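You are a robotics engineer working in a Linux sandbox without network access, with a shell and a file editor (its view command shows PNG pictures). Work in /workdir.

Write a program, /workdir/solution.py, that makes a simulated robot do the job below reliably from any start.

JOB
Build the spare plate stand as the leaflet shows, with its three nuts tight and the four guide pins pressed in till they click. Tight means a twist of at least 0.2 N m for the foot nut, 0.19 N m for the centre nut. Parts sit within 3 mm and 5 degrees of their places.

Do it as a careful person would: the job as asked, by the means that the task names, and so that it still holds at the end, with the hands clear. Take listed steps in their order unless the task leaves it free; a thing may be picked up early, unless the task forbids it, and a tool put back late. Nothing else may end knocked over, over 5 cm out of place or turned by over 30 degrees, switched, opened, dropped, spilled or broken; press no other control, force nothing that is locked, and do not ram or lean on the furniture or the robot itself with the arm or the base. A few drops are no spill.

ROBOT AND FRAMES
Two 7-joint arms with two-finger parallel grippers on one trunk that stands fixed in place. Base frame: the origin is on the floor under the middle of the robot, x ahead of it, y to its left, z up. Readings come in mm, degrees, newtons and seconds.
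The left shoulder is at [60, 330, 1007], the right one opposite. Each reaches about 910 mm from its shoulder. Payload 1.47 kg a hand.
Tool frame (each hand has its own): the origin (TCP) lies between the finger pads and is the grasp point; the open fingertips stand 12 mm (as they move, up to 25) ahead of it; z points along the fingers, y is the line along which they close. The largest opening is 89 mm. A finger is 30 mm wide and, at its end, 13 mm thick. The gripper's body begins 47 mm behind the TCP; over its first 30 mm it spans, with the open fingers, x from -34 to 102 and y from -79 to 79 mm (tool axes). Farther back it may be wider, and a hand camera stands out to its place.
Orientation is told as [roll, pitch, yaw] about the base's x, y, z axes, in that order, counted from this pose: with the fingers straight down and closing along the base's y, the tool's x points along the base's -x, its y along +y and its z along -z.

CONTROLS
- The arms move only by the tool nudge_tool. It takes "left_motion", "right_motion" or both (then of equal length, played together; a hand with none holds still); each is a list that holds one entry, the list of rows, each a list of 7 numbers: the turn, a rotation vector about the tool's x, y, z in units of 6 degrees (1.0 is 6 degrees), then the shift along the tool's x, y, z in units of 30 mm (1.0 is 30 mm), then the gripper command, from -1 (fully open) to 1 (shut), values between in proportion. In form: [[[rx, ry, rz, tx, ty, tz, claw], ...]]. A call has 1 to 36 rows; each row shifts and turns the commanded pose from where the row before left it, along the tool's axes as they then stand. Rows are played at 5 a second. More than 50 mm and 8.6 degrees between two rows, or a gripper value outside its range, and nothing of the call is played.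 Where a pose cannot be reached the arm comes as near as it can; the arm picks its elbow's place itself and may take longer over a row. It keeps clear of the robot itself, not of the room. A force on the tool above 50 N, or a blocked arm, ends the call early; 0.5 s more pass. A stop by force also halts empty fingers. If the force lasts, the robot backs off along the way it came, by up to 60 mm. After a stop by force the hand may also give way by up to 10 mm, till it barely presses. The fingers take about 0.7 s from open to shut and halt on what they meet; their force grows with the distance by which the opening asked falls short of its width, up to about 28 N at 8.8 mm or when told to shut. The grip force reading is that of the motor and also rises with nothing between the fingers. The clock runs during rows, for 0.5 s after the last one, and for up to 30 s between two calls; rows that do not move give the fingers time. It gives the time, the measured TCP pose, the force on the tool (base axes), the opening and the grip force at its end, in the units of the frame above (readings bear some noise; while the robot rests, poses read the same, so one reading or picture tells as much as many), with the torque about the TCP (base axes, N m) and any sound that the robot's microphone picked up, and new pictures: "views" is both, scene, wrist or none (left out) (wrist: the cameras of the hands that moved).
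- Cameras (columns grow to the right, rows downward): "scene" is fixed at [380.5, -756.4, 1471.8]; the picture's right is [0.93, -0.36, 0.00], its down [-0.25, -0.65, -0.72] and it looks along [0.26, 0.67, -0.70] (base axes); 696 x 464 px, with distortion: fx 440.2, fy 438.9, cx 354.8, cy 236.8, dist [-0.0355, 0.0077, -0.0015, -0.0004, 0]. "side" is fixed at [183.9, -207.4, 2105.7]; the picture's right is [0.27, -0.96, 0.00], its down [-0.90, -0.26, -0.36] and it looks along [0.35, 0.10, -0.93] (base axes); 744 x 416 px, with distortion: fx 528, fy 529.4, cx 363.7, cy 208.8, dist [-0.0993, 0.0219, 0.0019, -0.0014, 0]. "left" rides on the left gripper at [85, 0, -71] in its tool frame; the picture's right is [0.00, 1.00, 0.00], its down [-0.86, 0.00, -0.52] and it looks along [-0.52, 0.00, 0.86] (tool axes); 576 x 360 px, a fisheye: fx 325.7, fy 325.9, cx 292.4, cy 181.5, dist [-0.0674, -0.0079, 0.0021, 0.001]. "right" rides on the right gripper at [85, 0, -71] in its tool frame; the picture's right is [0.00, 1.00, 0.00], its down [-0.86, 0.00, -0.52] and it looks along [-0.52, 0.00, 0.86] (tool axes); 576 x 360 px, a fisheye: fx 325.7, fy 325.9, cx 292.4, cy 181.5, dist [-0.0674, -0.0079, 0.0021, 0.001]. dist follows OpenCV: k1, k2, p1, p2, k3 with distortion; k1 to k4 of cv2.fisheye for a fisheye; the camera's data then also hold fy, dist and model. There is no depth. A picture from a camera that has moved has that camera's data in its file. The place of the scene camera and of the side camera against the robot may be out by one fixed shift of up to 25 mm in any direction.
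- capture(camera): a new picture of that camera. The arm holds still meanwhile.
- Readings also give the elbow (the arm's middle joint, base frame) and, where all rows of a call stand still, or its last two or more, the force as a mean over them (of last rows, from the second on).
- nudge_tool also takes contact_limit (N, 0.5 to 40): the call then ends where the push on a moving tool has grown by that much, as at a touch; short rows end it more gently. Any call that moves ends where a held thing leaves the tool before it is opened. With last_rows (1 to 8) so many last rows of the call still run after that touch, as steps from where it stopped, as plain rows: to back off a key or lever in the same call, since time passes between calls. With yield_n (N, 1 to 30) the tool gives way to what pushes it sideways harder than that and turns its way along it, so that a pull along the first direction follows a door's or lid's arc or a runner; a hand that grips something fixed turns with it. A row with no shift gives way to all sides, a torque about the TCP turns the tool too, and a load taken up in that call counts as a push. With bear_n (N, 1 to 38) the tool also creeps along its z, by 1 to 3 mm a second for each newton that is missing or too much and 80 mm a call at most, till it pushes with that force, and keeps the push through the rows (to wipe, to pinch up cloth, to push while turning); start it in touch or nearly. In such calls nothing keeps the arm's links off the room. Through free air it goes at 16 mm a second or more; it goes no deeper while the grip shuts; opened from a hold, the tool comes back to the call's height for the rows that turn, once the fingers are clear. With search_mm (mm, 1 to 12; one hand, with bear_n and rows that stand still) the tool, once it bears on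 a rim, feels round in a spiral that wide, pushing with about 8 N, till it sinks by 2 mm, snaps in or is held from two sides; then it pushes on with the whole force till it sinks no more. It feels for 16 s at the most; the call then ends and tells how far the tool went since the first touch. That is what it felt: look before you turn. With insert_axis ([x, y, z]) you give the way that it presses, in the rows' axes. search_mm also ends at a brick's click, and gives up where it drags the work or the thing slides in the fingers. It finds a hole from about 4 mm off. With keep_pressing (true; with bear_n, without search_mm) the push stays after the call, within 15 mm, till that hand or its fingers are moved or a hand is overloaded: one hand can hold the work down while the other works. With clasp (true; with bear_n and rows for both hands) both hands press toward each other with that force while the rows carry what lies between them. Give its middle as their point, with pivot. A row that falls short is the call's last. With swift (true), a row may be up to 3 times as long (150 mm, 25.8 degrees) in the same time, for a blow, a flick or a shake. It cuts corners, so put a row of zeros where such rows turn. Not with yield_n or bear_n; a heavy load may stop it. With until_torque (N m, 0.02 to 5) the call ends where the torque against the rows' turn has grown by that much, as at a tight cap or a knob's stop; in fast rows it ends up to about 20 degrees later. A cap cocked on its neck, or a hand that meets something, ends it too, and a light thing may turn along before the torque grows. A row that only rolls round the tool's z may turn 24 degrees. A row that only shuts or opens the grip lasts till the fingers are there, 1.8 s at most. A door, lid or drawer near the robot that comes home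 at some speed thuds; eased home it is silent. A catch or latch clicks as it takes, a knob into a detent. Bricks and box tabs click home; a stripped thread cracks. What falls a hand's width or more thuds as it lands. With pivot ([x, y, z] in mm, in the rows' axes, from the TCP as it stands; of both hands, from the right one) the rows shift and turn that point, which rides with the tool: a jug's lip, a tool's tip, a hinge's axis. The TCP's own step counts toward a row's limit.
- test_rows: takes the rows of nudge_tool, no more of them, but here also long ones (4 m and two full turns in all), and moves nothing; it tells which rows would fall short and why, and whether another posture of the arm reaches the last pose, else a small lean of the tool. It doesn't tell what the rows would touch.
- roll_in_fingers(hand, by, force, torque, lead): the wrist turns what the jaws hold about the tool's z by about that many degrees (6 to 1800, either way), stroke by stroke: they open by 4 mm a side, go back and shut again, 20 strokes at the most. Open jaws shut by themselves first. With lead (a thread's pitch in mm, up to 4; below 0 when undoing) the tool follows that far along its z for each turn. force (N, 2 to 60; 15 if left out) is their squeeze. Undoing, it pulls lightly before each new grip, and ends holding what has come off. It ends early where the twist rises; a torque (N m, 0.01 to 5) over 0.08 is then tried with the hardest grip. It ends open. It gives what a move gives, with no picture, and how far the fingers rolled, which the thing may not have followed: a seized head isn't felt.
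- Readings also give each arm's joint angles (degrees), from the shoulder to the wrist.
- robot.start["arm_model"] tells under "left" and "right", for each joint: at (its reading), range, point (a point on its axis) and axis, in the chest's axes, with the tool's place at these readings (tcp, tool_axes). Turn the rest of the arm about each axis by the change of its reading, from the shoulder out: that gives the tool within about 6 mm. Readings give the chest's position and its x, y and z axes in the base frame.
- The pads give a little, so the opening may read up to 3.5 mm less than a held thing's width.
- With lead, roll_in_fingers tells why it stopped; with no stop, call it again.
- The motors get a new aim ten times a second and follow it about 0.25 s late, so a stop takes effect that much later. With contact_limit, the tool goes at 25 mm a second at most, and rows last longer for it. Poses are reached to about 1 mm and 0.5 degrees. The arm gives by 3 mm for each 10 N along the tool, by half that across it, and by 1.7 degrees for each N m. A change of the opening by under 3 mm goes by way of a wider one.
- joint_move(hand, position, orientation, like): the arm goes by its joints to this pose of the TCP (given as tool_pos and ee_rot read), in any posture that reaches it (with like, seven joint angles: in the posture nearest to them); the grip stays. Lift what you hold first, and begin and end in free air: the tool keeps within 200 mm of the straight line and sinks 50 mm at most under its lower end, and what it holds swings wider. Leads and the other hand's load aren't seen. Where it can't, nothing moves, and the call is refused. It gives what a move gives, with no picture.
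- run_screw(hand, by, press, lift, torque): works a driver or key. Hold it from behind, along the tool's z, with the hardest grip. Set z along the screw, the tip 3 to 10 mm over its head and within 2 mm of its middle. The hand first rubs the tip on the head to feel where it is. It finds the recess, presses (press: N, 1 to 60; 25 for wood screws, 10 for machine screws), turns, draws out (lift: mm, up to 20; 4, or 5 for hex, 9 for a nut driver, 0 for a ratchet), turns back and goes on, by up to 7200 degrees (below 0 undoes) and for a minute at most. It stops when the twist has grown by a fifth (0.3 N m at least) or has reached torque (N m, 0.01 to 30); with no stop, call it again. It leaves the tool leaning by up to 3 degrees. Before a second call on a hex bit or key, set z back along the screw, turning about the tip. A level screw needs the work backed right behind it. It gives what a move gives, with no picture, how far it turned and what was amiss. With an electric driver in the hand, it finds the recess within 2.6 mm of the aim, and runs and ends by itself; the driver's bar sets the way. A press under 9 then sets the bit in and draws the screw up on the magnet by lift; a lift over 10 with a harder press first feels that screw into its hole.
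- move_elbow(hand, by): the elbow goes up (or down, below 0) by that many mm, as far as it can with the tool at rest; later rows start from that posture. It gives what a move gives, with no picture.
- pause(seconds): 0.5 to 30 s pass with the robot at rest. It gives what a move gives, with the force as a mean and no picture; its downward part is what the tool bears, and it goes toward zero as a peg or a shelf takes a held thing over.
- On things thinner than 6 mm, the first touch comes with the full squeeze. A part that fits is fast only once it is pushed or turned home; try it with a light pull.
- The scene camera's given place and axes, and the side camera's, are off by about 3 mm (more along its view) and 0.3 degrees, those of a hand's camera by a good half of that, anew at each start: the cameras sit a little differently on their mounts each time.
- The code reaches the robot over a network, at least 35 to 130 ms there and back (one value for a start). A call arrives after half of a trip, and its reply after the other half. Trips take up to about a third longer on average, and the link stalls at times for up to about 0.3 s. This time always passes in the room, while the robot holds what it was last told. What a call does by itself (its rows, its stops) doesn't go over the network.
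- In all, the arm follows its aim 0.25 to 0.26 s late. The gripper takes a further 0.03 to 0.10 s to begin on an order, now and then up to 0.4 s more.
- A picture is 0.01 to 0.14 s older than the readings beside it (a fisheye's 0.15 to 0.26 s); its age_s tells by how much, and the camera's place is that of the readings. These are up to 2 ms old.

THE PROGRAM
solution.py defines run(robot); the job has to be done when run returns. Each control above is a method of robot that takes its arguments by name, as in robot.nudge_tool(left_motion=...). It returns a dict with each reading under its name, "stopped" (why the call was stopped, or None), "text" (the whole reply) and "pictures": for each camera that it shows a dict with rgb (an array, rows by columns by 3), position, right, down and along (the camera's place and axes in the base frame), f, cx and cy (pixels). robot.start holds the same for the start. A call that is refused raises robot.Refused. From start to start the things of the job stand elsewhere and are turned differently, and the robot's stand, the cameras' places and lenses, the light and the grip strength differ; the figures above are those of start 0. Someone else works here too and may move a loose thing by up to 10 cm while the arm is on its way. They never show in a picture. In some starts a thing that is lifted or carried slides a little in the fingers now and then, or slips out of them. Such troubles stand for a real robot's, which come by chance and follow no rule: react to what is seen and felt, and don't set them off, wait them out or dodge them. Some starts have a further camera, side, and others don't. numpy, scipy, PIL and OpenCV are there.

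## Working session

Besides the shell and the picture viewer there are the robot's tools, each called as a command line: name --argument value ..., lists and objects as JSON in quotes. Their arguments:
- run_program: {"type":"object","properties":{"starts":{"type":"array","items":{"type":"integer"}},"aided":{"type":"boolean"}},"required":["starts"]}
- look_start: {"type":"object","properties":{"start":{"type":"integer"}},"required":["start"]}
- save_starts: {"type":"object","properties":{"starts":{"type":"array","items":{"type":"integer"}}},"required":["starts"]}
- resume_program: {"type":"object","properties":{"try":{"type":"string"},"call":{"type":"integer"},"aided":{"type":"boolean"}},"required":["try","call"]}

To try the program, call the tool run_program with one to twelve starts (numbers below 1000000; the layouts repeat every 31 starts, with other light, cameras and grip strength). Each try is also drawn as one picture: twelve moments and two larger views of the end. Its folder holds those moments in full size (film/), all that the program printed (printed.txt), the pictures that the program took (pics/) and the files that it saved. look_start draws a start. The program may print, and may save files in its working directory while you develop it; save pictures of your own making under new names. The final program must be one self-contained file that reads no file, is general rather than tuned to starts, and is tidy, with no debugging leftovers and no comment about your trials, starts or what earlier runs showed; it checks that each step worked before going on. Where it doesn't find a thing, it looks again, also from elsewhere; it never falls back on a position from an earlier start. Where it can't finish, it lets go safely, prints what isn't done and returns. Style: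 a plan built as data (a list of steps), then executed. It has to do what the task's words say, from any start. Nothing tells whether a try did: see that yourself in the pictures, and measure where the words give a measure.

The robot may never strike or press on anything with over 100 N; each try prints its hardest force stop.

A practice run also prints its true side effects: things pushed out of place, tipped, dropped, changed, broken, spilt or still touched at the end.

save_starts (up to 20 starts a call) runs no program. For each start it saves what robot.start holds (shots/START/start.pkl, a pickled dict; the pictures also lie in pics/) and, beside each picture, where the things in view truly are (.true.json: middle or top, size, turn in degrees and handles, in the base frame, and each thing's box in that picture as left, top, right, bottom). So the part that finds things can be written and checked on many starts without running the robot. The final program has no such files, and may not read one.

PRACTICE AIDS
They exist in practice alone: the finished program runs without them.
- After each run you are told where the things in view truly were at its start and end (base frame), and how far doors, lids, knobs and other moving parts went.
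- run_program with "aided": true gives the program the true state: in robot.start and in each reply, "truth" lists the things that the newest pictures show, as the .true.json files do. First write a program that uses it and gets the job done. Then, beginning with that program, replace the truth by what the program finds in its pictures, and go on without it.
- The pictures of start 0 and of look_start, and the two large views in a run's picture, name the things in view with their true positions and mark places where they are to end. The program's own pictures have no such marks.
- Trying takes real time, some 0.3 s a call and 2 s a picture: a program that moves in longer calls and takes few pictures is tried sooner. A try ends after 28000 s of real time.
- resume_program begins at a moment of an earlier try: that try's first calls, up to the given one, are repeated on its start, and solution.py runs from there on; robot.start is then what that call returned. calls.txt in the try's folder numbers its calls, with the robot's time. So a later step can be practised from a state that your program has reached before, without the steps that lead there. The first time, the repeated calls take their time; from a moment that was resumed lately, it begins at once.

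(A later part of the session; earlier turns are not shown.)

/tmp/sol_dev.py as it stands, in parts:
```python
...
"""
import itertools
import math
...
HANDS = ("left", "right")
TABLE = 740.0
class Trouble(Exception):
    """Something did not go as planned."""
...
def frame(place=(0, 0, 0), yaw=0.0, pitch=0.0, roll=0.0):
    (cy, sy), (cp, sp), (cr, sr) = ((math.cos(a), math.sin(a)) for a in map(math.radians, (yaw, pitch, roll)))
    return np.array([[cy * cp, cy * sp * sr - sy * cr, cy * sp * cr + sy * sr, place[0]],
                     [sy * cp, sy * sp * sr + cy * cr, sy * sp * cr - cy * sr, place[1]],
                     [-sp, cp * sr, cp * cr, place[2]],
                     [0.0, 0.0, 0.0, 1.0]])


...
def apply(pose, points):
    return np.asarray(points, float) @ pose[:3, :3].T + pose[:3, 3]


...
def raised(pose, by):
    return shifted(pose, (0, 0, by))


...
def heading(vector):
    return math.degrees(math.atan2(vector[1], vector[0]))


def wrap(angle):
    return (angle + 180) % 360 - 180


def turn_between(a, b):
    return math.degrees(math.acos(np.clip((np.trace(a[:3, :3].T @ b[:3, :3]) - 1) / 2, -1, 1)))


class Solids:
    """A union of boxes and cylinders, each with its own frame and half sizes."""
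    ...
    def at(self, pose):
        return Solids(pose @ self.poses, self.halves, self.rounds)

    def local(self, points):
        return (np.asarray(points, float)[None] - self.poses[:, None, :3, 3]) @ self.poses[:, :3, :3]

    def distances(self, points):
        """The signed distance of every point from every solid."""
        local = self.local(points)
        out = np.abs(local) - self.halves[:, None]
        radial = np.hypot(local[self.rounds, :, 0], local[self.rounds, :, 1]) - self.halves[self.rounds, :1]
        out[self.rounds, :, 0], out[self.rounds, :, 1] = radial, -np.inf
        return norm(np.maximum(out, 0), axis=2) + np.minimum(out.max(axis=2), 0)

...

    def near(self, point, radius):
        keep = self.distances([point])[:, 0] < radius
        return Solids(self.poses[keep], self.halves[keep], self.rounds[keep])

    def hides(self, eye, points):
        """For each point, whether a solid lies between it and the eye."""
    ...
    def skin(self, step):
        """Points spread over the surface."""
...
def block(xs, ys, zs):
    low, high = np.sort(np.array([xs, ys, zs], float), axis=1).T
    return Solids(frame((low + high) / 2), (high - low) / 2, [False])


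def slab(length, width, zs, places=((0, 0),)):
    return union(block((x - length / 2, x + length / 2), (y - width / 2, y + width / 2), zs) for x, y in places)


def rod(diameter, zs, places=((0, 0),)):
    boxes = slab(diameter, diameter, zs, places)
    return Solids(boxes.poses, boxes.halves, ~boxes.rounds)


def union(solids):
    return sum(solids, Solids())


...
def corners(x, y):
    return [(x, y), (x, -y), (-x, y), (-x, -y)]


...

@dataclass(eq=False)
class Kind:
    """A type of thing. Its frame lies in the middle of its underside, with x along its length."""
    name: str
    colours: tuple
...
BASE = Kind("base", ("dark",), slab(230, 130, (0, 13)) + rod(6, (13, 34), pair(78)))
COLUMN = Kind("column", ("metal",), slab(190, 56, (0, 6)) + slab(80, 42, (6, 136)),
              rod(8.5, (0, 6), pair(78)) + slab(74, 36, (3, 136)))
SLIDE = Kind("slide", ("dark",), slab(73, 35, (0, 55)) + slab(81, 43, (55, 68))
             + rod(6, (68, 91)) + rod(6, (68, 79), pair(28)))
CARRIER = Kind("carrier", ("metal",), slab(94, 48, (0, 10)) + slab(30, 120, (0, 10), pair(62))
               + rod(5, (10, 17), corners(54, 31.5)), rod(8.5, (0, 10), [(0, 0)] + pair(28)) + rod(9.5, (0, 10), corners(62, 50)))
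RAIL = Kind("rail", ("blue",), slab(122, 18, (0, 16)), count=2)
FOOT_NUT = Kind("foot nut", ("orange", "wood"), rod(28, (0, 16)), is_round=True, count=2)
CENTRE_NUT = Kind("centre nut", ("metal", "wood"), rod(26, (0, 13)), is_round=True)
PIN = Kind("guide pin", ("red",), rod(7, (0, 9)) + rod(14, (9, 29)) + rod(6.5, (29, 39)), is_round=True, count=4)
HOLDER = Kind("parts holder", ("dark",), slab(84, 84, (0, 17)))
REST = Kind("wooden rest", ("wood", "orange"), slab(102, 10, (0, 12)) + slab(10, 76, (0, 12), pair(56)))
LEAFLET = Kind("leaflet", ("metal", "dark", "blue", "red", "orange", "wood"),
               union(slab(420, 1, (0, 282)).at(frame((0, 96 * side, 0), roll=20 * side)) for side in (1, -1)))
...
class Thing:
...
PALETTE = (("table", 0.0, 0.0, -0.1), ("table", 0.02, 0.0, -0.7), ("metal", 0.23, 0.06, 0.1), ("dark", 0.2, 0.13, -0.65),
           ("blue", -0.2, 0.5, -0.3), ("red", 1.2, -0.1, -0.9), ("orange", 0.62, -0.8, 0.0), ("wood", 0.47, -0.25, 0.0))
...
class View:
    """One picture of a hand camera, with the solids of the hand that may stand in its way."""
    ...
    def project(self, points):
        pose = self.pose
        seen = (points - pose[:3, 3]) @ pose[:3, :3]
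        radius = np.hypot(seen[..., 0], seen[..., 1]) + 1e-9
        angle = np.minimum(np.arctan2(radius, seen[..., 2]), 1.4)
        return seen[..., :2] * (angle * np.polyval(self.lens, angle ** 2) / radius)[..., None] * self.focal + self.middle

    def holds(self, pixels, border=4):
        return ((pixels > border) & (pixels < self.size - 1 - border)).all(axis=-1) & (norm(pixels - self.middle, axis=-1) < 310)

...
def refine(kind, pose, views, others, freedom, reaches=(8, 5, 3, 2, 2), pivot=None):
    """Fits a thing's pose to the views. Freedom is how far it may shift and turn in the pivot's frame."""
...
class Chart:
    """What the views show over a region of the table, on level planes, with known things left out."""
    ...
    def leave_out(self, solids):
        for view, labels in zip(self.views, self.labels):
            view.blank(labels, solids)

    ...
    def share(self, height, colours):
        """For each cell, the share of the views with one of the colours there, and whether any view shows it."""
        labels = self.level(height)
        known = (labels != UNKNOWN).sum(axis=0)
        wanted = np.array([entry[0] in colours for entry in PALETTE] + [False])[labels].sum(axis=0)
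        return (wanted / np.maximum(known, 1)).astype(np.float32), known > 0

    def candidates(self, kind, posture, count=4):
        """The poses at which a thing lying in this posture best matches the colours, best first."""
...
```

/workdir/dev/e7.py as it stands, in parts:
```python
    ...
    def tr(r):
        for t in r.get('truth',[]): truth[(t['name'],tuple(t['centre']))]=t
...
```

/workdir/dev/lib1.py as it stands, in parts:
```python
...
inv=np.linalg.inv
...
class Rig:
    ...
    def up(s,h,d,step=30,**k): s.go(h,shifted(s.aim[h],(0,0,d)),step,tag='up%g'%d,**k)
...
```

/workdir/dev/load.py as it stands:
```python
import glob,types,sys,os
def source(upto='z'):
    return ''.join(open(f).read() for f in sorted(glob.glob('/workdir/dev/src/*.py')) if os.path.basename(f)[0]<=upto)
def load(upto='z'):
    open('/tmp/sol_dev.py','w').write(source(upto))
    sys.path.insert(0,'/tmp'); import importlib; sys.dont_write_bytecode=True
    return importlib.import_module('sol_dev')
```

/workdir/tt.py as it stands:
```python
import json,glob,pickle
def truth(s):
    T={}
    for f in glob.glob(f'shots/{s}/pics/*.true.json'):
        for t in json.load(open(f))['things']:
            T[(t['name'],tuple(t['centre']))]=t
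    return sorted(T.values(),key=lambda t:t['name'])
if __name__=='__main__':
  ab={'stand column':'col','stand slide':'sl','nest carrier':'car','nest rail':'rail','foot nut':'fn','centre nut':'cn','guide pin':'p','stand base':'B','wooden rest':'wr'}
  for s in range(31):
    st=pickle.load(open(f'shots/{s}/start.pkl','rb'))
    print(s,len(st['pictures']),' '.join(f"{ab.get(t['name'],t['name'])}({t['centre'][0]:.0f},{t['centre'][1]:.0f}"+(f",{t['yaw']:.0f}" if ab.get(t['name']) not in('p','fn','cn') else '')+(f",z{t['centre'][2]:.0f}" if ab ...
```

View /tmp/a.png

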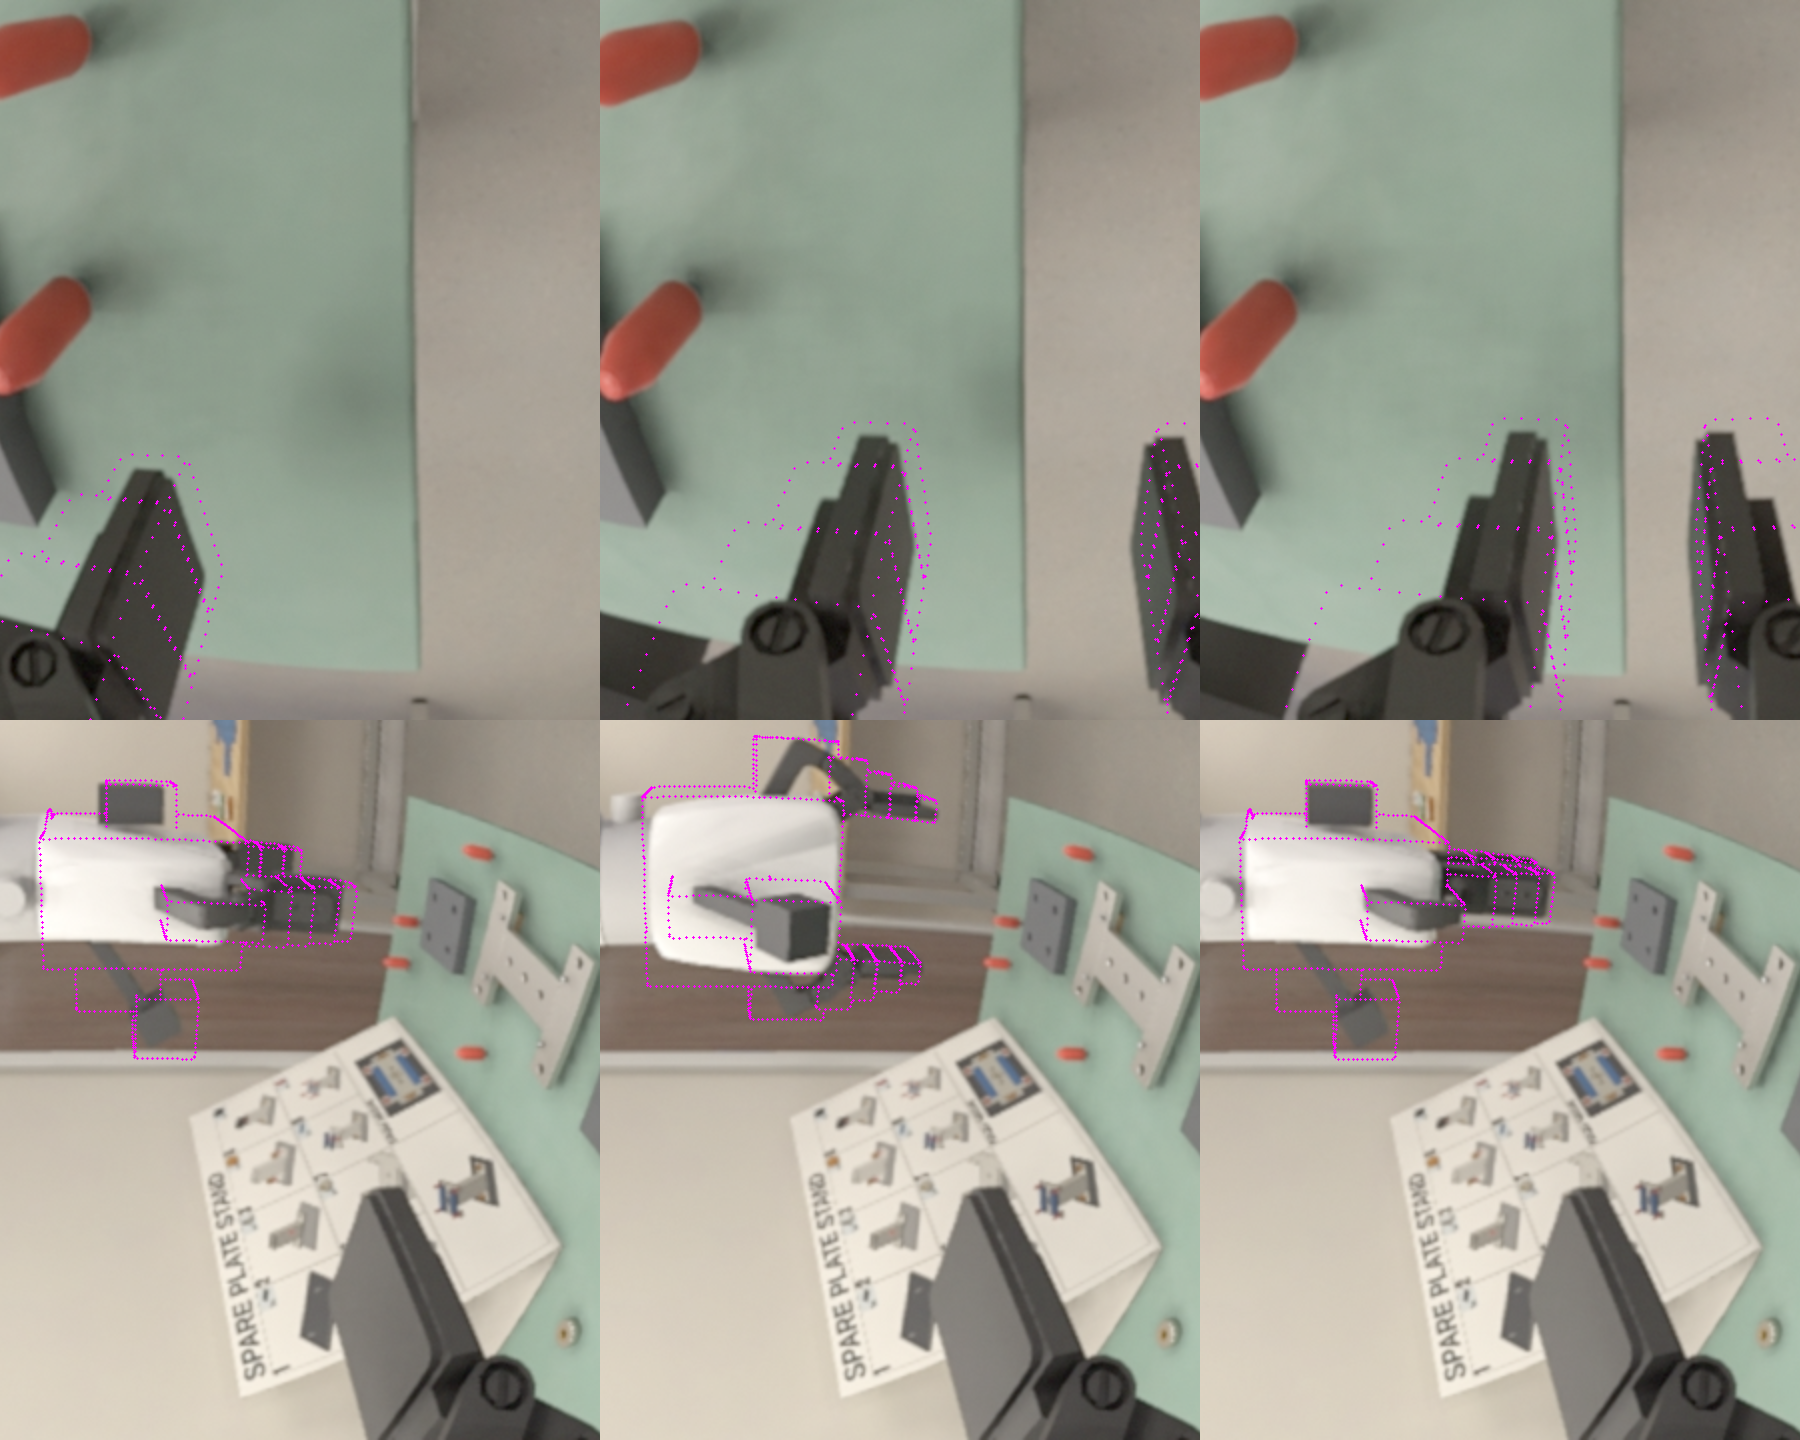

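```bash
cd /workdir; python3 - <<'E'
p='dev/src/b_parts.py'; s=open(p).read()
s=s[:s.index('LEAFLET = Kind')]+'''LEAFLET = Kind("leaflet", ("metal", "dark", "blue", "red", "orange", "wood"), slab(420, 193, (0, 2)))
LEAFLET_BOARD = slab(420, 2, (0, 328)).at(frame((0, -96, 0), roll=-36))
PARTS = (COLUMN, CARRIER, SLIDE, RAIL, FOOT_NUT, PIN, CENTRE_NUT)
'''+s[s.index('\n\n@dataclass(eq=False)\nclass Thing'):]
open(p,'w').write(s)
p='dev/src/a_geometry.py'; s=open(p).read()
s=s.replace('''    def local(self, points):''','''    def grown(self, by):
        return Solids(self.poses, self.halves + by, self.rounds)

    def local(self, points):''')
open(p,'w').write(s)
E
cat > dev/src/d_arm.py <<'E'


# ---------------------------------------------------------------- the arms

FINGERS_DOWN = np.diag([-1.0, 1.0, -1.0, 1.0])
OPEN = 89.0
CAMERA = np.array([85.0, 0.0, -71.0])
PALM = (block((-32, 32), (-53, 53), (-47, -150)) + block((-9, 9), (-86, 86), (-45, -90)) + block((-58, -32), (-18, 18), (-78, -117))
        + block((70, 110), (-16, 16), (-62, -99)) + block((32, 80), (-10, 10), (-85, -135)) + rod(84, (-150, -290))).grown(3).skin(10)
UPPER_ARM, FOREARM, ELBOW_BENDS, WRIST_BACK, WRIST_OFFSET, LINK_RADIUS = 297.7, 351.2, (10.16, 12.75), 247.0, 76.0, 55.0
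FULL_STRETCH = 640.0


def tool(place, yaw=0.0, pitch=0.0, roll=0.0):
    return frame(place, yaw, pitch, roll) @ FINGERS_DOWN


def tool_angles(pose):
    """Yaw, pitch and roll of a tool pose."""
    return Rotation.from_matrix((pose @ FINGERS_DOWN)[:3, :3]).as_euler("ZYX", degrees=True)


def fingertip(opening):
    """How far the fingertips stand ahead of the TCP."""
    return float(np.interp(opening, (0, 13, 26, 45, 67, 89), (24.3, 25.3, 25.0, 23.5, 19.5, 12.5)))


def fingers(opening):
    tip, inner = fingertip(opening), opening / 2
    return union(block((-half, half), (side * inner, side * (inner + thick)), zs) for side in (1, -1)
                 for half, thick, zs in ((15, 13, (tip, tip - 34)), (15, 21, (tip - 34, tip - 46)), (13, 32, (tip - 46, -50))))


@functools.lru_cache(maxsize=None)
def finger_skin(opening):
    return fingers(opening).skin(5)


def side_of(hand):
    return 1 if hand == "left" else -1


def shoulder(hand):
    return np.array([60.0, 330.0 * side_of(hand), 1007.0])


def outward(hand, place):
    """The tool's yaw at which the last joint is in the middle of its range."""
    return 180 + heading(place - shoulder(hand))


class Posture:
    """How an arm stands, elbow up, for each of a list of tool poses."""

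    def __init__(self, hand, poses):
        poses = np.reshape(poses, (-1, 4, 4))
        across, along = poses[:, :3, 0], poses[:, :3, 2]
        hub = poses[:, :3, 3] - WRIST_BACK * along - shoulder(hand)
        forearm = np.column_stack([hub[:, :2], -0.5 * norm(hub[:, :2], axis=1)])

        def dot(a, b):
            return (a * b).sum(axis=1)

        def pointing(rise):
            return np.column_stack([np.cos(rise) * np.cos(bearing), np.cos(rise) * np.sin(bearing), np.sin(rise)])

        for _ in range(8):
            offset = forearm - dot(forearm, along)[:, None] * along
            offset /= norm(offset, axis=1, keepdims=True)
            wrist = hub - WRIST_OFFSET * offset
            self.stretch = norm(wrist, axis=1)
            span = np.clip(self.stretch, 60, UPPER_ARM + FOREARM - 0.01)
            bearing, rise = np.arctan2(wrist[:, 1], wrist[:, 0]), np.arcsin(wrist[:, 2] / self.stretch)
            upper = np.arccos((UPPER_ARM ** 2 + span ** 2 - FOREARM ** 2) / (2 * UPPER_ARM * span))
            lower = np.arccos((FOREARM ** 2 + span ** 2 - UPPER_ARM ** 2) / (2 * FOREARM * span))
            forearm = pointing(rise - lower - math.radians(ELBOW_BENDS[1]))
        level, hinge, sign = np.cross((0, 0, 1), pointing(0 * rise)), np.cross(offset, along), -side_of(hand)
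        self.joints = np.degrees(np.column_stack([
            sign * bearing, np.pi / 2 - rise - upper, 0 * rise, upper + lower,
            sign * np.arctan2(dot(np.cross(level, hinge), forearm), dot(level, hinge)), np.arccos(dot(forearm, along)),
            sign * np.arctan2(dot(np.cross(offset, across), along), dot(offset, across))]))
        self.joints += (0, -ELBOW_BENDS[0], 0, sum(ELBOW_BENDS), 0, 0, 0)
        self.links = shoulder(hand) + wrist[:, None] - np.array([0, 60, 120])[:, None] * forearm[:, None]

    @property
    def strain(self):
        """How near the arm is to its limits: 0 at ease, infinite beyond them."""
        _, _, _, elbow, roll, bend, spin = self.joints.T
        used = np.array([(self.stretch - 600) / (FULL_STRETCH - 600), (elbow - 145) / 20, (np.abs(roll) - 60) / 50,
                         (35 - bend) / 20, (bend - 125) / 25, (np.abs(spin) - 100) / 50]).clip(0)
        return np.where(used.max(axis=0) > 1, np.inf, (used ** 2).sum(axis=0) + np.abs(spin) / 400)


def within_reach(hand, poses):
    """The poses, each drawn toward the shoulder as far as the arm needs."""
    poses = np.array(poses)
    for _ in range(4):
        inward = (shoulder(hand) - poses[:, :3, 3]) * (1, 1, 0)
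        excess = np.maximum(Posture(hand, poses).stretch - FULL_STRETCH + 0.5, 0)
        poses[:, :3, 3] += inward * (1.05 * excess / norm(inward, axis=1))[:, None]
    return list(poses)


def line(hand, start, end, step=40.0, turn=7.5):
    """Poses along the straight way from one pose to another, never winding the wrist through its limit."""
    first, last = tool_angles(start), tool_angles(end)
    for angles, pose in ((first, start), (last, end)):
        middle = outward(hand, pose[:3, 3])
        angles[0] = middle + wrap(angles[0] - middle)
    way = end[:3, 3] - start[:3, 3]
    count = max(1, math.ceil(max(norm(way) / step, norm(last - first) / turn)))
    return [tool(start[:3, 3] + way * t, *(first + (last - first) * t)) for t in np.arange(1, count + 1) / count]


class Arm:
    def __init__(self, robot, hand):
        self.robot, self.hand, self.reply = robot, hand, robot.start
        self.opening, self.mount = OPEN, np.eye(4)

    def read(self, name):
        return np.array(self.reply[f"{self.hand}_{name}"], float)

    @property
    def pose(self):
        return tool(self.read("tool_pos"), *self.read("ee_rot")[::-1])

    @property
    def width(self):
        return float(self.read("gripper_width"))

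    def play(self, poses, openings=None, **options):
        """Moves through the poses, starting from the measured one. Returns why it was stopped, if it was."""
        openings = openings or [self.opening] * len(poses)
        rows, last = [], self.pose
        for pose, opening in zip(poses, openings):
            change, last = inv(last) @ pose, pose
            turn = Rotation.from_matrix(change[:3, :3]).as_rotvec(degrees=True)
            rows.append(np.round([*turn / 6, *change[:3, 3] / 30, np.clip(1 - 2 * opening / OPEN, -1, 1)], 6).tolist())
        for first in range(0, len(rows), 36):
            self.reply = self.robot.nudge_tool(**{f"{self.hand}_motion": [rows[first:first + 36]]}, **options)
            if self.reply["stopped"]:
                break
        self.opening = openings[-1]
        return self.reply["stopped"]

    def follow(self, poses):
        stopped = self.play(poses + poses[-1:])
        if stopped:
            raise Trouble(f"the {self.hand} arm was stopped: {stopped}")

    def go(self, pose, step=20.0):
        self.follow(line(self.hand, self.pose, pose, step))

    def settle(self, pose, tolerance=0.3):
        """Goes to a pose nearby and corrects until the readings agree with it."""
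        for _ in range(4):
            error = pose[:3, 3] - self.pose[:3, 3]
            if norm(error * (1, 1, 0.5)) < tolerance and turn_between(pose, self.pose) < tolerance:
                return
            self.go(pose, 12)

    def grip(self, opening):
        self.play([self.pose], [opening])

    def wait(self, seconds=0.5):
        self.reply = self.robot.pause(seconds=seconds)

    def swing(self, pose):
        """Goes to a pose through free air by the joints, ending with the elbow up."""
        self.reply = self.robot.joint_move(hand=self.hand, position=pose[:3, 3].tolist(), orientation=tool_angles(pose)[::-1].tolist(),
                                           like=Posture(self.hand, pose).joints[0].tolist())

    def look(self):
        picture = self.robot.capture(camera=self.hand)["pictures"][self.hand]
        return View(picture, fingers(self.width).grown(1.5).at(self.pose), self.mount)
E
sed -i 's/^import itertools/import functools\nimport itertools/' dev/src/a_geometry.py
cat > dev/src/e_bench.py <<'E'


# ---------------------------------------------------------------- what is where

class Bench:
    """The model of the table and of all things on it."""

    def __init__(self):
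        self.things = []
        self.room = Solids()
        self.xs, self.ys = (200.0, 1150.0), (-850.0, 850.0)

    def all(self, kind, loose=None):
        return [thing for thing in self.things if thing.kind is kind and loose in (None, thing.loose)]

    def missing(self, kinds):
        return [kind for kind in kinds if len(self.all(kind)) < kind.count]

    def solids(self, *but, margin=0.0):
        """The room and all things but those named, the loose ones with a margin round them."""
        return self.room + union(thing.solids.grown(margin * thing.loose) for thing in self.things if thing not in but)

    def measure_room(self, views):
        """Finds the table's edges, the wall behind it and the leaflet's sloping board."""
        chart = Chart(views, self.xs, self.ys)
        table = cv2.morphologyEx(np.uint8(chart.share(0, ("table",))[0] > 0.3), cv2.MORPH_OPEN, np.ones((3, 3)))
        _, regions, stats, _ = cv2.connectedComponentsWithStats(table)
        cells = chart.grid[regions == 1 + stats[1:, cv2.CC_STAT_AREA].argmax()]
        self.xs, self.ys = (tuple(np.percentile(cells[:, axis], (0.2, 99.8))) for axis in (0, 1))
        self.room = block((self.xs[1], self.xs[1] + 200), (-1500, 1500), (0, 2000))
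        self.discover(views, [LEAFLET], threshold=1.1)
        for leaflet in self.all(LEAFLET):
            facing = leaflet.pose @ frame(yaw=0 if leaflet.pose[0, 1] > 0 else 180)
            self.room += LEAFLET_BOARD.at(facing)

    def discover(self, views, kinds, around=None, threshold=1.42):
        """Looks in the views for the missing things of these kinds, all over the table or near a point."""
        xs, ys = (self.xs[0] - 30, self.xs[1] + 30), (self.ys[0] - 30, self.ys[1] + 30)
        if around is not None:
            xs, ys = ((max(low, at - 240), min(high, at + 240)) for (low, high), at in zip((xs, ys), around))
        chart = Chart(views, xs, ys)
        chart.leave_out(self.solids().near((*np.mean([xs, ys], axis=1), TABLE), 900).above(TABLE - 30))
        for kind in kinds:
            while self.missing([kind]):
                best, best_score = None, threshold
                for match, pose in chart.candidates(kind, frame((0, 0, 8 if kind is CARRIER else 0)), 3):
                    if match + 1 > best_score < 1.7 and match > 0.6:
                        pose, support = self.fit(Thing(kind, pose), views, 8)
                        if match + support > best_score:
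                            best, best_score = pose, match + support
                if best is None:
                    break
                self.things.append(Thing(kind, best, loose=kind not in (BASE, LEAFLET)))
                chart.leave_out(kind.solids.at(best))

    def fit(self, thing, views, slack):
        """The pose of a thing on the table that best meets the views, and how well they confirm it."""
        lean = slack / 2 if thing.kind is CARRIER else 0
        freedom = (slack, slack, lean, lean, lean, 0 if thing.kind.is_round else slack)
        distance = min(norm(view.pose[:3, 3] - thing.place) for view in views)
        first = np.clip(slack * 325 / distance, 4, 14)
        return refine(thing.kind, thing.pose, views, self.solids(thing), freedom, (first, first * 0.6, 3, 2, 2))

    def is_gone(self, thing, view):
        """Whether a view shows bare table where the thing's upper faces should be."""
        points = apply(thing.pose, thing.kind.skin)
        solids = thing.solids
        points = points[(solids.distance(points + (0, 0, 1)) > 0.7) & (solids.distance(points - (0, 0, 1)) <= 0.01)]
        pixels = view.project(points)
        seen = view.holds(pixels, 8) & ~(self.solids() + view.fingers).hides(view.pose[:3, 3], points + (0, 0, 0.5))
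        if seen.sum() < max(4, 0.3 * len(points)):
            return False
        columns, rows = np.round(pixels[seen]).astype(int).T
        names = np.array([entry[0] for entry in PALETTE] + [""])[view.labels[rows, columns]]
        return np.mean(names == "table") > 0.55

    def review(self, view):
        """Forgets the loose things that the view shows to have left their places, and looks for them nearby."""
        gone = [thing for thing in self.things
                if thing.loose and norm(thing.place - view.pose[:3, 3]) < 520 and self.is_gone(thing, view)]
        self.things = [thing for thing in self.things if thing not in gone]
        for thing in gone:
            self.discover([view], [thing.kind], thing.place, threshold=1.5)
        return gone
E
python3 - <<'E'
p='/workdir/dev/src/e_bench.py'; s=open(p).read()
s=s.replace("chart.leave_out(self.solids().near((*np.mean([xs, ys], axis=1), TABLE), 900).above(TABLE - 30))","chart.leave_out(self.solids(room=False))")
s=s.replace('''    def solids(self, *but, margin=0.0):
        """The room and all things but those named, the loose ones with a margin round them."""
        return self.room + union(''','''    def solids(self, *but, margin=0.0, room=True):
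        """The room and all things but those named, the loose ones with a margin round them."""
        return (self.room if room else Solids()) + union(''')
open(p,'w').write(s)
E
cat > dev/src/f_planner.py <<'E'


# ---------------------------------------------------------------- planning

HOVER = 60.0


@dataclass(eq=False)
class Grip:
    """A way to hold a part: the tool's pose in the part's frame, and the fingers' gap while holding and when open."""
    pose: np.ndarray
    width: float
    opening: float
    cost: float


def grips(width, floors, offsets=(0,), yaw=0, slack=(12, 6), cost=0.0):
    """Grips across one pair of faces, leaning about the line of closing, with the fingers' lowest corner at a floor."""
    found = []
    for (rank, floor), offset, pitch, gap in itertools.product(enumerate(floors), offsets, range(-70, 71, 5), slack):
        lean, side = abs(pitch), 1 if pitch < 0 else -1
        pose = tool((0, 0, 0), 0, pitch)
        corner = np.array([offset - side * 15 * (1 - lean / 45), 0, floor])
        pose[:3, 3] = corner - pose[:3, :3] @ (15 * side, 0, fingertip(width))
        found.append(Grip(frame(yaw=yaw) @ pose, width, min(width + gap, OPEN),
                          cost + (lean / 25) ** 2 + abs(offset) / 40 + 0.6 * rank + 0.5 * (gap < 10)))
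    return found


GRIPS = {
    COLUMN: grips(42, (100,)) + grips(80, (104,), yaw=90, slack=(9,), cost=3),
    SLIDE: grips(43, (57,), (0, -15, 15)) + grips(81, (57,), yaw=90, slack=(8,), cost=4),
    CARRIER: grips(48, (1.5,)),
    RAIL: grips(18, (2.5,), (0, -30, 30, -42, 42)),
    FOOT_NUT: grips(28, (2.5,)),
    CENTRE_NUT: grips(26, (2.0,)),
    PIN: grips(14, (13, 19), (0, -8, 8)),
}


@dataclass(eq=False)
class Move:
    """One carrying of a part: which hand, how it holds the part, and the part's pose at the end."""
    thing: Thing
    hand: str
    grip: Grip
    held: np.ndarray
    goal: np.ndarray
    cost: float
    final: bool = True


def symmetries(kind):
    return np.array([frame(yaw=yaw) for yaw in range(0, 360, 10 if kind.is_round else 180)])


def gaps(hand, pose, points, solids):
    """For each solid near the hand, its distance from the points that ride with the tool, the palm and the forearm."""
    solids = solids.near(apply(pose, (0, 0, -110)), 330)
    found = solids.distances(Posture(hand, pose).links[0]).min(axis=1) - LINK_RADIUS
    for cloud in (points, PALM):
        cloud = apply(pose, cloud)
        low, high = cloud.min(axis=0), cloud.max(axis=0)
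        close = solids.distances([(low + high) / 2])[:, 0] < norm(high - low) / 2 + 35
        found[close] = np.minimum(found[close], solids.only(close).distances(cloud).min(axis=1))
    return found


def crowding(hand, pose, grip, solids, rise):
    """How tight it is to come down to a grasp, close, open and rise again: 0 with room to spare, infinite if impossible."""
    if min(apply(pose, PALM)[:, 2].min(), Posture(hand, pose).links[0, :, 2].min() - LINK_RADIUS) < TABLE + 3:
        return np.inf
    points, total = np.concatenate([finger_skin(grip.opening), finger_skin(grip.width + 2)]), 0.0
    for height in np.arange(0, rise + 1, 20):
        found = gaps(hand, raised(pose, height), points, solids)
        if (found < 0.8).any():
            return np.inf
        total = max(total, ((1 - found / 10).clip(0) ** 2).sum())
    return 2 * total


class Options:
    """The costs of holding a part with one hand at each of a set of poses, worked out only as far as needed."""

    def __init__(self, hand, grips, poses, solids, rise):
        self.hand, self.grips, self.solids, self.rise = hand, grips, solids, rise
        self.poses = poses
        self.tools = poses[None] @ np.array([grip.pose for grip in grips])[:, None]
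        self.strain = np.maximum(*(Posture(hand, raised(self.tools, by)).strain for by in (0, rise))).reshape(len(grips), -1)

    def best(self, index, limit):
        """The cheapest pose for a grip, if it costs less than the limit, and that cost."""
        chosen = None
        for choice in np.argsort(self.strain[index]):
            if self.strain[index, choice] >= limit - 0.15:
                break
            cost = self.strain[index, choice] + crowding(self.hand, self.tools[index, choice], self.grips[index], self.solids, self.rise)
            if cost < limit:
                chosen, limit = self.poses[choice], cost
        return chosen, limit


def plan_carry(bench, thing, goals, rise, hands=HANDS, limit=25.0):
    """The best way to carry a thing to one of the goals in one go, or None."""
    kind, best = thing.kind, None
    choices, turns = GRIPS[kind], symmetries(thing.kind)
    others = bench.solids(thing, margin=2)
    for hand in hands:
        picks = Options(hand, choices, thing.pose @ turns, others + thing.solids.grown(-0.5), HOVER)
        puts = Options(hand, choices, np.concatenate([goal @ turns for goal in goals]), others, rise)
        bounds = np.array([grip.cost for grip in choices]) + picks.strain.min(axis=1) + puts.strain.min(axis=1)
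        for index in np.argsort(bounds):
            grip = choices[index]
            if bounds[index] >= limit - 0.3:
                break
            end, put_cost = puts.best(index, limit - grip.cost - picks.strain[index].min())
            start, pick_cost = picks.best(index, limit - grip.cost - put_cost) if end is not None else (None, 0)
            if start is not None:
                limit, turn = grip.cost + pick_cost + put_cost, inv(thing.pose) @ start
                best = Move(thing, hand, grip, turn @ grip.pose, end @ inv(turn), limit)
    return best


def route(hand, start, end, points, solids):
    """A path up, across and down that keeps the hand and what it holds well clear of everything."""
    best, best_room = None, -np.inf
    low = max(start[2, 3], end[2, 3])
    for top in np.arange(low, max(low, 1100) + 1, 30):
        corners_ = [start, raised(start, top - start[2, 3]), raised(end, top - end[2, 3]), end]
        path = within_reach(hand, [pose for a, b in zip(corners_, corners_[1:]) if not np.allclose(a, b)
                                   for pose in line(hand, a, b, 36)] or [end])
        room = 0.0
        for pose in path[:-1]:
            wanted = min(28, 0.4 * min(norm(pose[:3, 3] - fixed[:3, 3]) for fixed in (start, end)))
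            lowest = min(apply(pose, cloud)[:, 2].min() for cloud in (points, PALM)) - TABLE
            room = min(room, gaps(hand, pose, points, solids).min(initial=lowest) - wanted)
            if room < best_room:
                break
        if room > best_room:
            best, best_room = path, room
        if room == 0:
            break
    if best_room < -20:
        raise Trouble("there is no clear path")
    return best
E
python3 - <<'E'
p='/workdir/dev/src/a_geometry.py'; s=open(p).read()
s=s.replace('''    def near(self, point, radius):
        keep = self.distances([point])[:, 0] < radius
        return Solids(self.poses[keep], self.halves[keep], self.rounds[keep])
''','''    def only(self, keep):
        return Solids(self.poses[keep], self.halves[keep], self.rounds[keep])

    def near(self, point, radius):
        return self.only(self.distances([point])[:, 0] < radius)
''')
open(p,'w').write(s)
E
cat > dev/pt.py <<'E'
import sys; sys.path.insert(0,'/workdir/dev'); sys.path.insert(0,'/workdir')
from load import load; load(globals().get('UPTO','z'))
from sol_dev import *
import time,os
os.chdir('/workdir')
from tt import truth
np.set_printoptions(precision=1,suppress=True,linewidth=170)
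names={'stand base':BASE,'stand column':COLUMN,'stand slide':SLIDE,'nest carrier':CARRIER,'nest rail':RAIL,'foot nut':FOOT_NUT,'centre nut':CENTRE_NUT,'guide pin':PIN,'parts holder':HOLDER,'wooden rest':REST,'leaflet':LEAFLET}
def bench_of(s):
    b=Bench(); tr=truth(s); B=[t for t in tr if t['name']=='stand base'][0]['centre']
    if not any(t['name']=='leaflet' for t in tr): tr.append(dict(name='leaflet',centre=[B[0]+254,B[1]-290,0],foot_top_z=[740],yaw=-90))
    if not any(t['name']=='parts holder' for t in tr): tr.append(dict(name='parts holder',centre=[B[0],B[1]-405,0],foot_top_z=[740],yaw=-90))
    for t in tr:
        if t['name'] in names:
            k=names[t['name']]; z=t['centre'][2]-8.5 if k is CARRIER else 740
            b.things.append(Thing(k,frame(t['centre'][:2]+[z],0 if k.is_round else t['yaw']),k not in(BASE,LEAFLET)))
    b.xs=(B[0]-130,B[0]+370); b.ys=(B[1]-580,B[1]+480)
    b.room=block((b.xs[1],b.xs[1]+200),(-1500,1500),(0,2000))+LEAFLET_BOARD.at(b.all(LEAFLET)[0].pose)
    return b
E
cat > /tmp/p1.py <<'E'
UPTO='f'; exec(open('/workdir/dev/pt.py').read())
SE=[(COLUMN,(0,0,13),21),(FOOT_NUT,(78,0,25),9),(FOOT_NUT,(-78,0,25),9),(SLIDE,(0,0,94),55),(CARRIER,(0,0,162),23),(CENTRE_NUT,(0,0,176),9),(RAIL,(0,31.5,172),7),(RAIL,(0,-31.5,172),7)]+[(PIN,(x,y,166),9) for x,y in corners(62,50)]
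for s in map(int,sys.argv[1:]):
    b=bench_of(s); B=b.all(BASE)[0].pose; t0=time.time(); out=''
    for k,o,e in SE:
        goal=B@frame(o); ms=[m for m in (plan_carry(b,t,[goal],e+20) for t in b.all(k,True)) if m]
        if ms:
            m=min(ms,key=lambda m:m.cost); t=m.thing; out+=f' {k.name[:3]}:{m.hand[0]}{tool_angles(m.grip.pose)[1]:.0f}'+('x' if m.grip.width>70 else '')+f'/{m.cost:.0f}'
        else:
            t=b.all(k,True)[0]; out+=f' {k.name[:3]}:NONE'
        t.pose=goal@frame((0,0,-6 if k is FOOT_NUT else -4 if k is CENTRE_NUT else -3 if k is PIN else 0)); t.loose=False
    print(s,out,f'{time.time()-t0:.0f}s',flush=True)
E
(timeout 550 python3 /tmp/p1.py $(seq 0 2 30) > /tmp/o1 2>&1 &  sleep 3; timeout 550 python3 /tmp/p1.py $(seq 1 2 30) > /tmp/o2 2>&1; wait); sort -n /tmp/o1 /tmp/o2
```

```text
(no output)
```

```bash
cd /workdir; cat /tmp/o1 /tmp/o2; cat > /tmp/p2.py <<'E'
UPTO='f'; exec(open('/workdir/dev/pt.py').read())
import cProfile,pstats
b=bench_of(6); B=b.all(BASE)[0].pose
print(len(PALM),len(finger_skin(54)))
for k,o in((COLUMN,(0,0,13)),):
  t=b.all(k)[0]; g=[g for g in GRIPS[k] if g.cost==0][0]
  T=t.pose@g.pose; print(T,Posture('left',T).joints,Posture('left',T).strain)
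  t0=time.time(); print(gaps('left',T,finger_skin(g.opening),b.solids(t,margin=2)+t.solids), time.time()-t0)
  print(crowding('left',T,g,b.solids(t,margin=2)+t.solids.grown(-.5),60), time.time()-t0)
E
timeout 100 python3 /tmp/p2.py; nproc; uptime
```

```text
2208 1140
[[ -0.2  -1.    0.  692. ]
 [ -1.    0.2   0.  344. ]
 [  0.    0.   -1.  863.7]
 [  0.    0.    0.    1. ]] [[  -1.3   37.2    0.    81.8    0.    61.  -102.3]] [0.3]
[118.3 343.  337.7 297.7 334.4 339.2 269.4 255.6 244.5 251.3 262.3 312.7   6. ] 0.0052525997161865234
1.445000000000012 0.0278778076171875
2
 08:23:56 up  1:23,  0 users,  load average: 1.49, 1.63, 1.04
```

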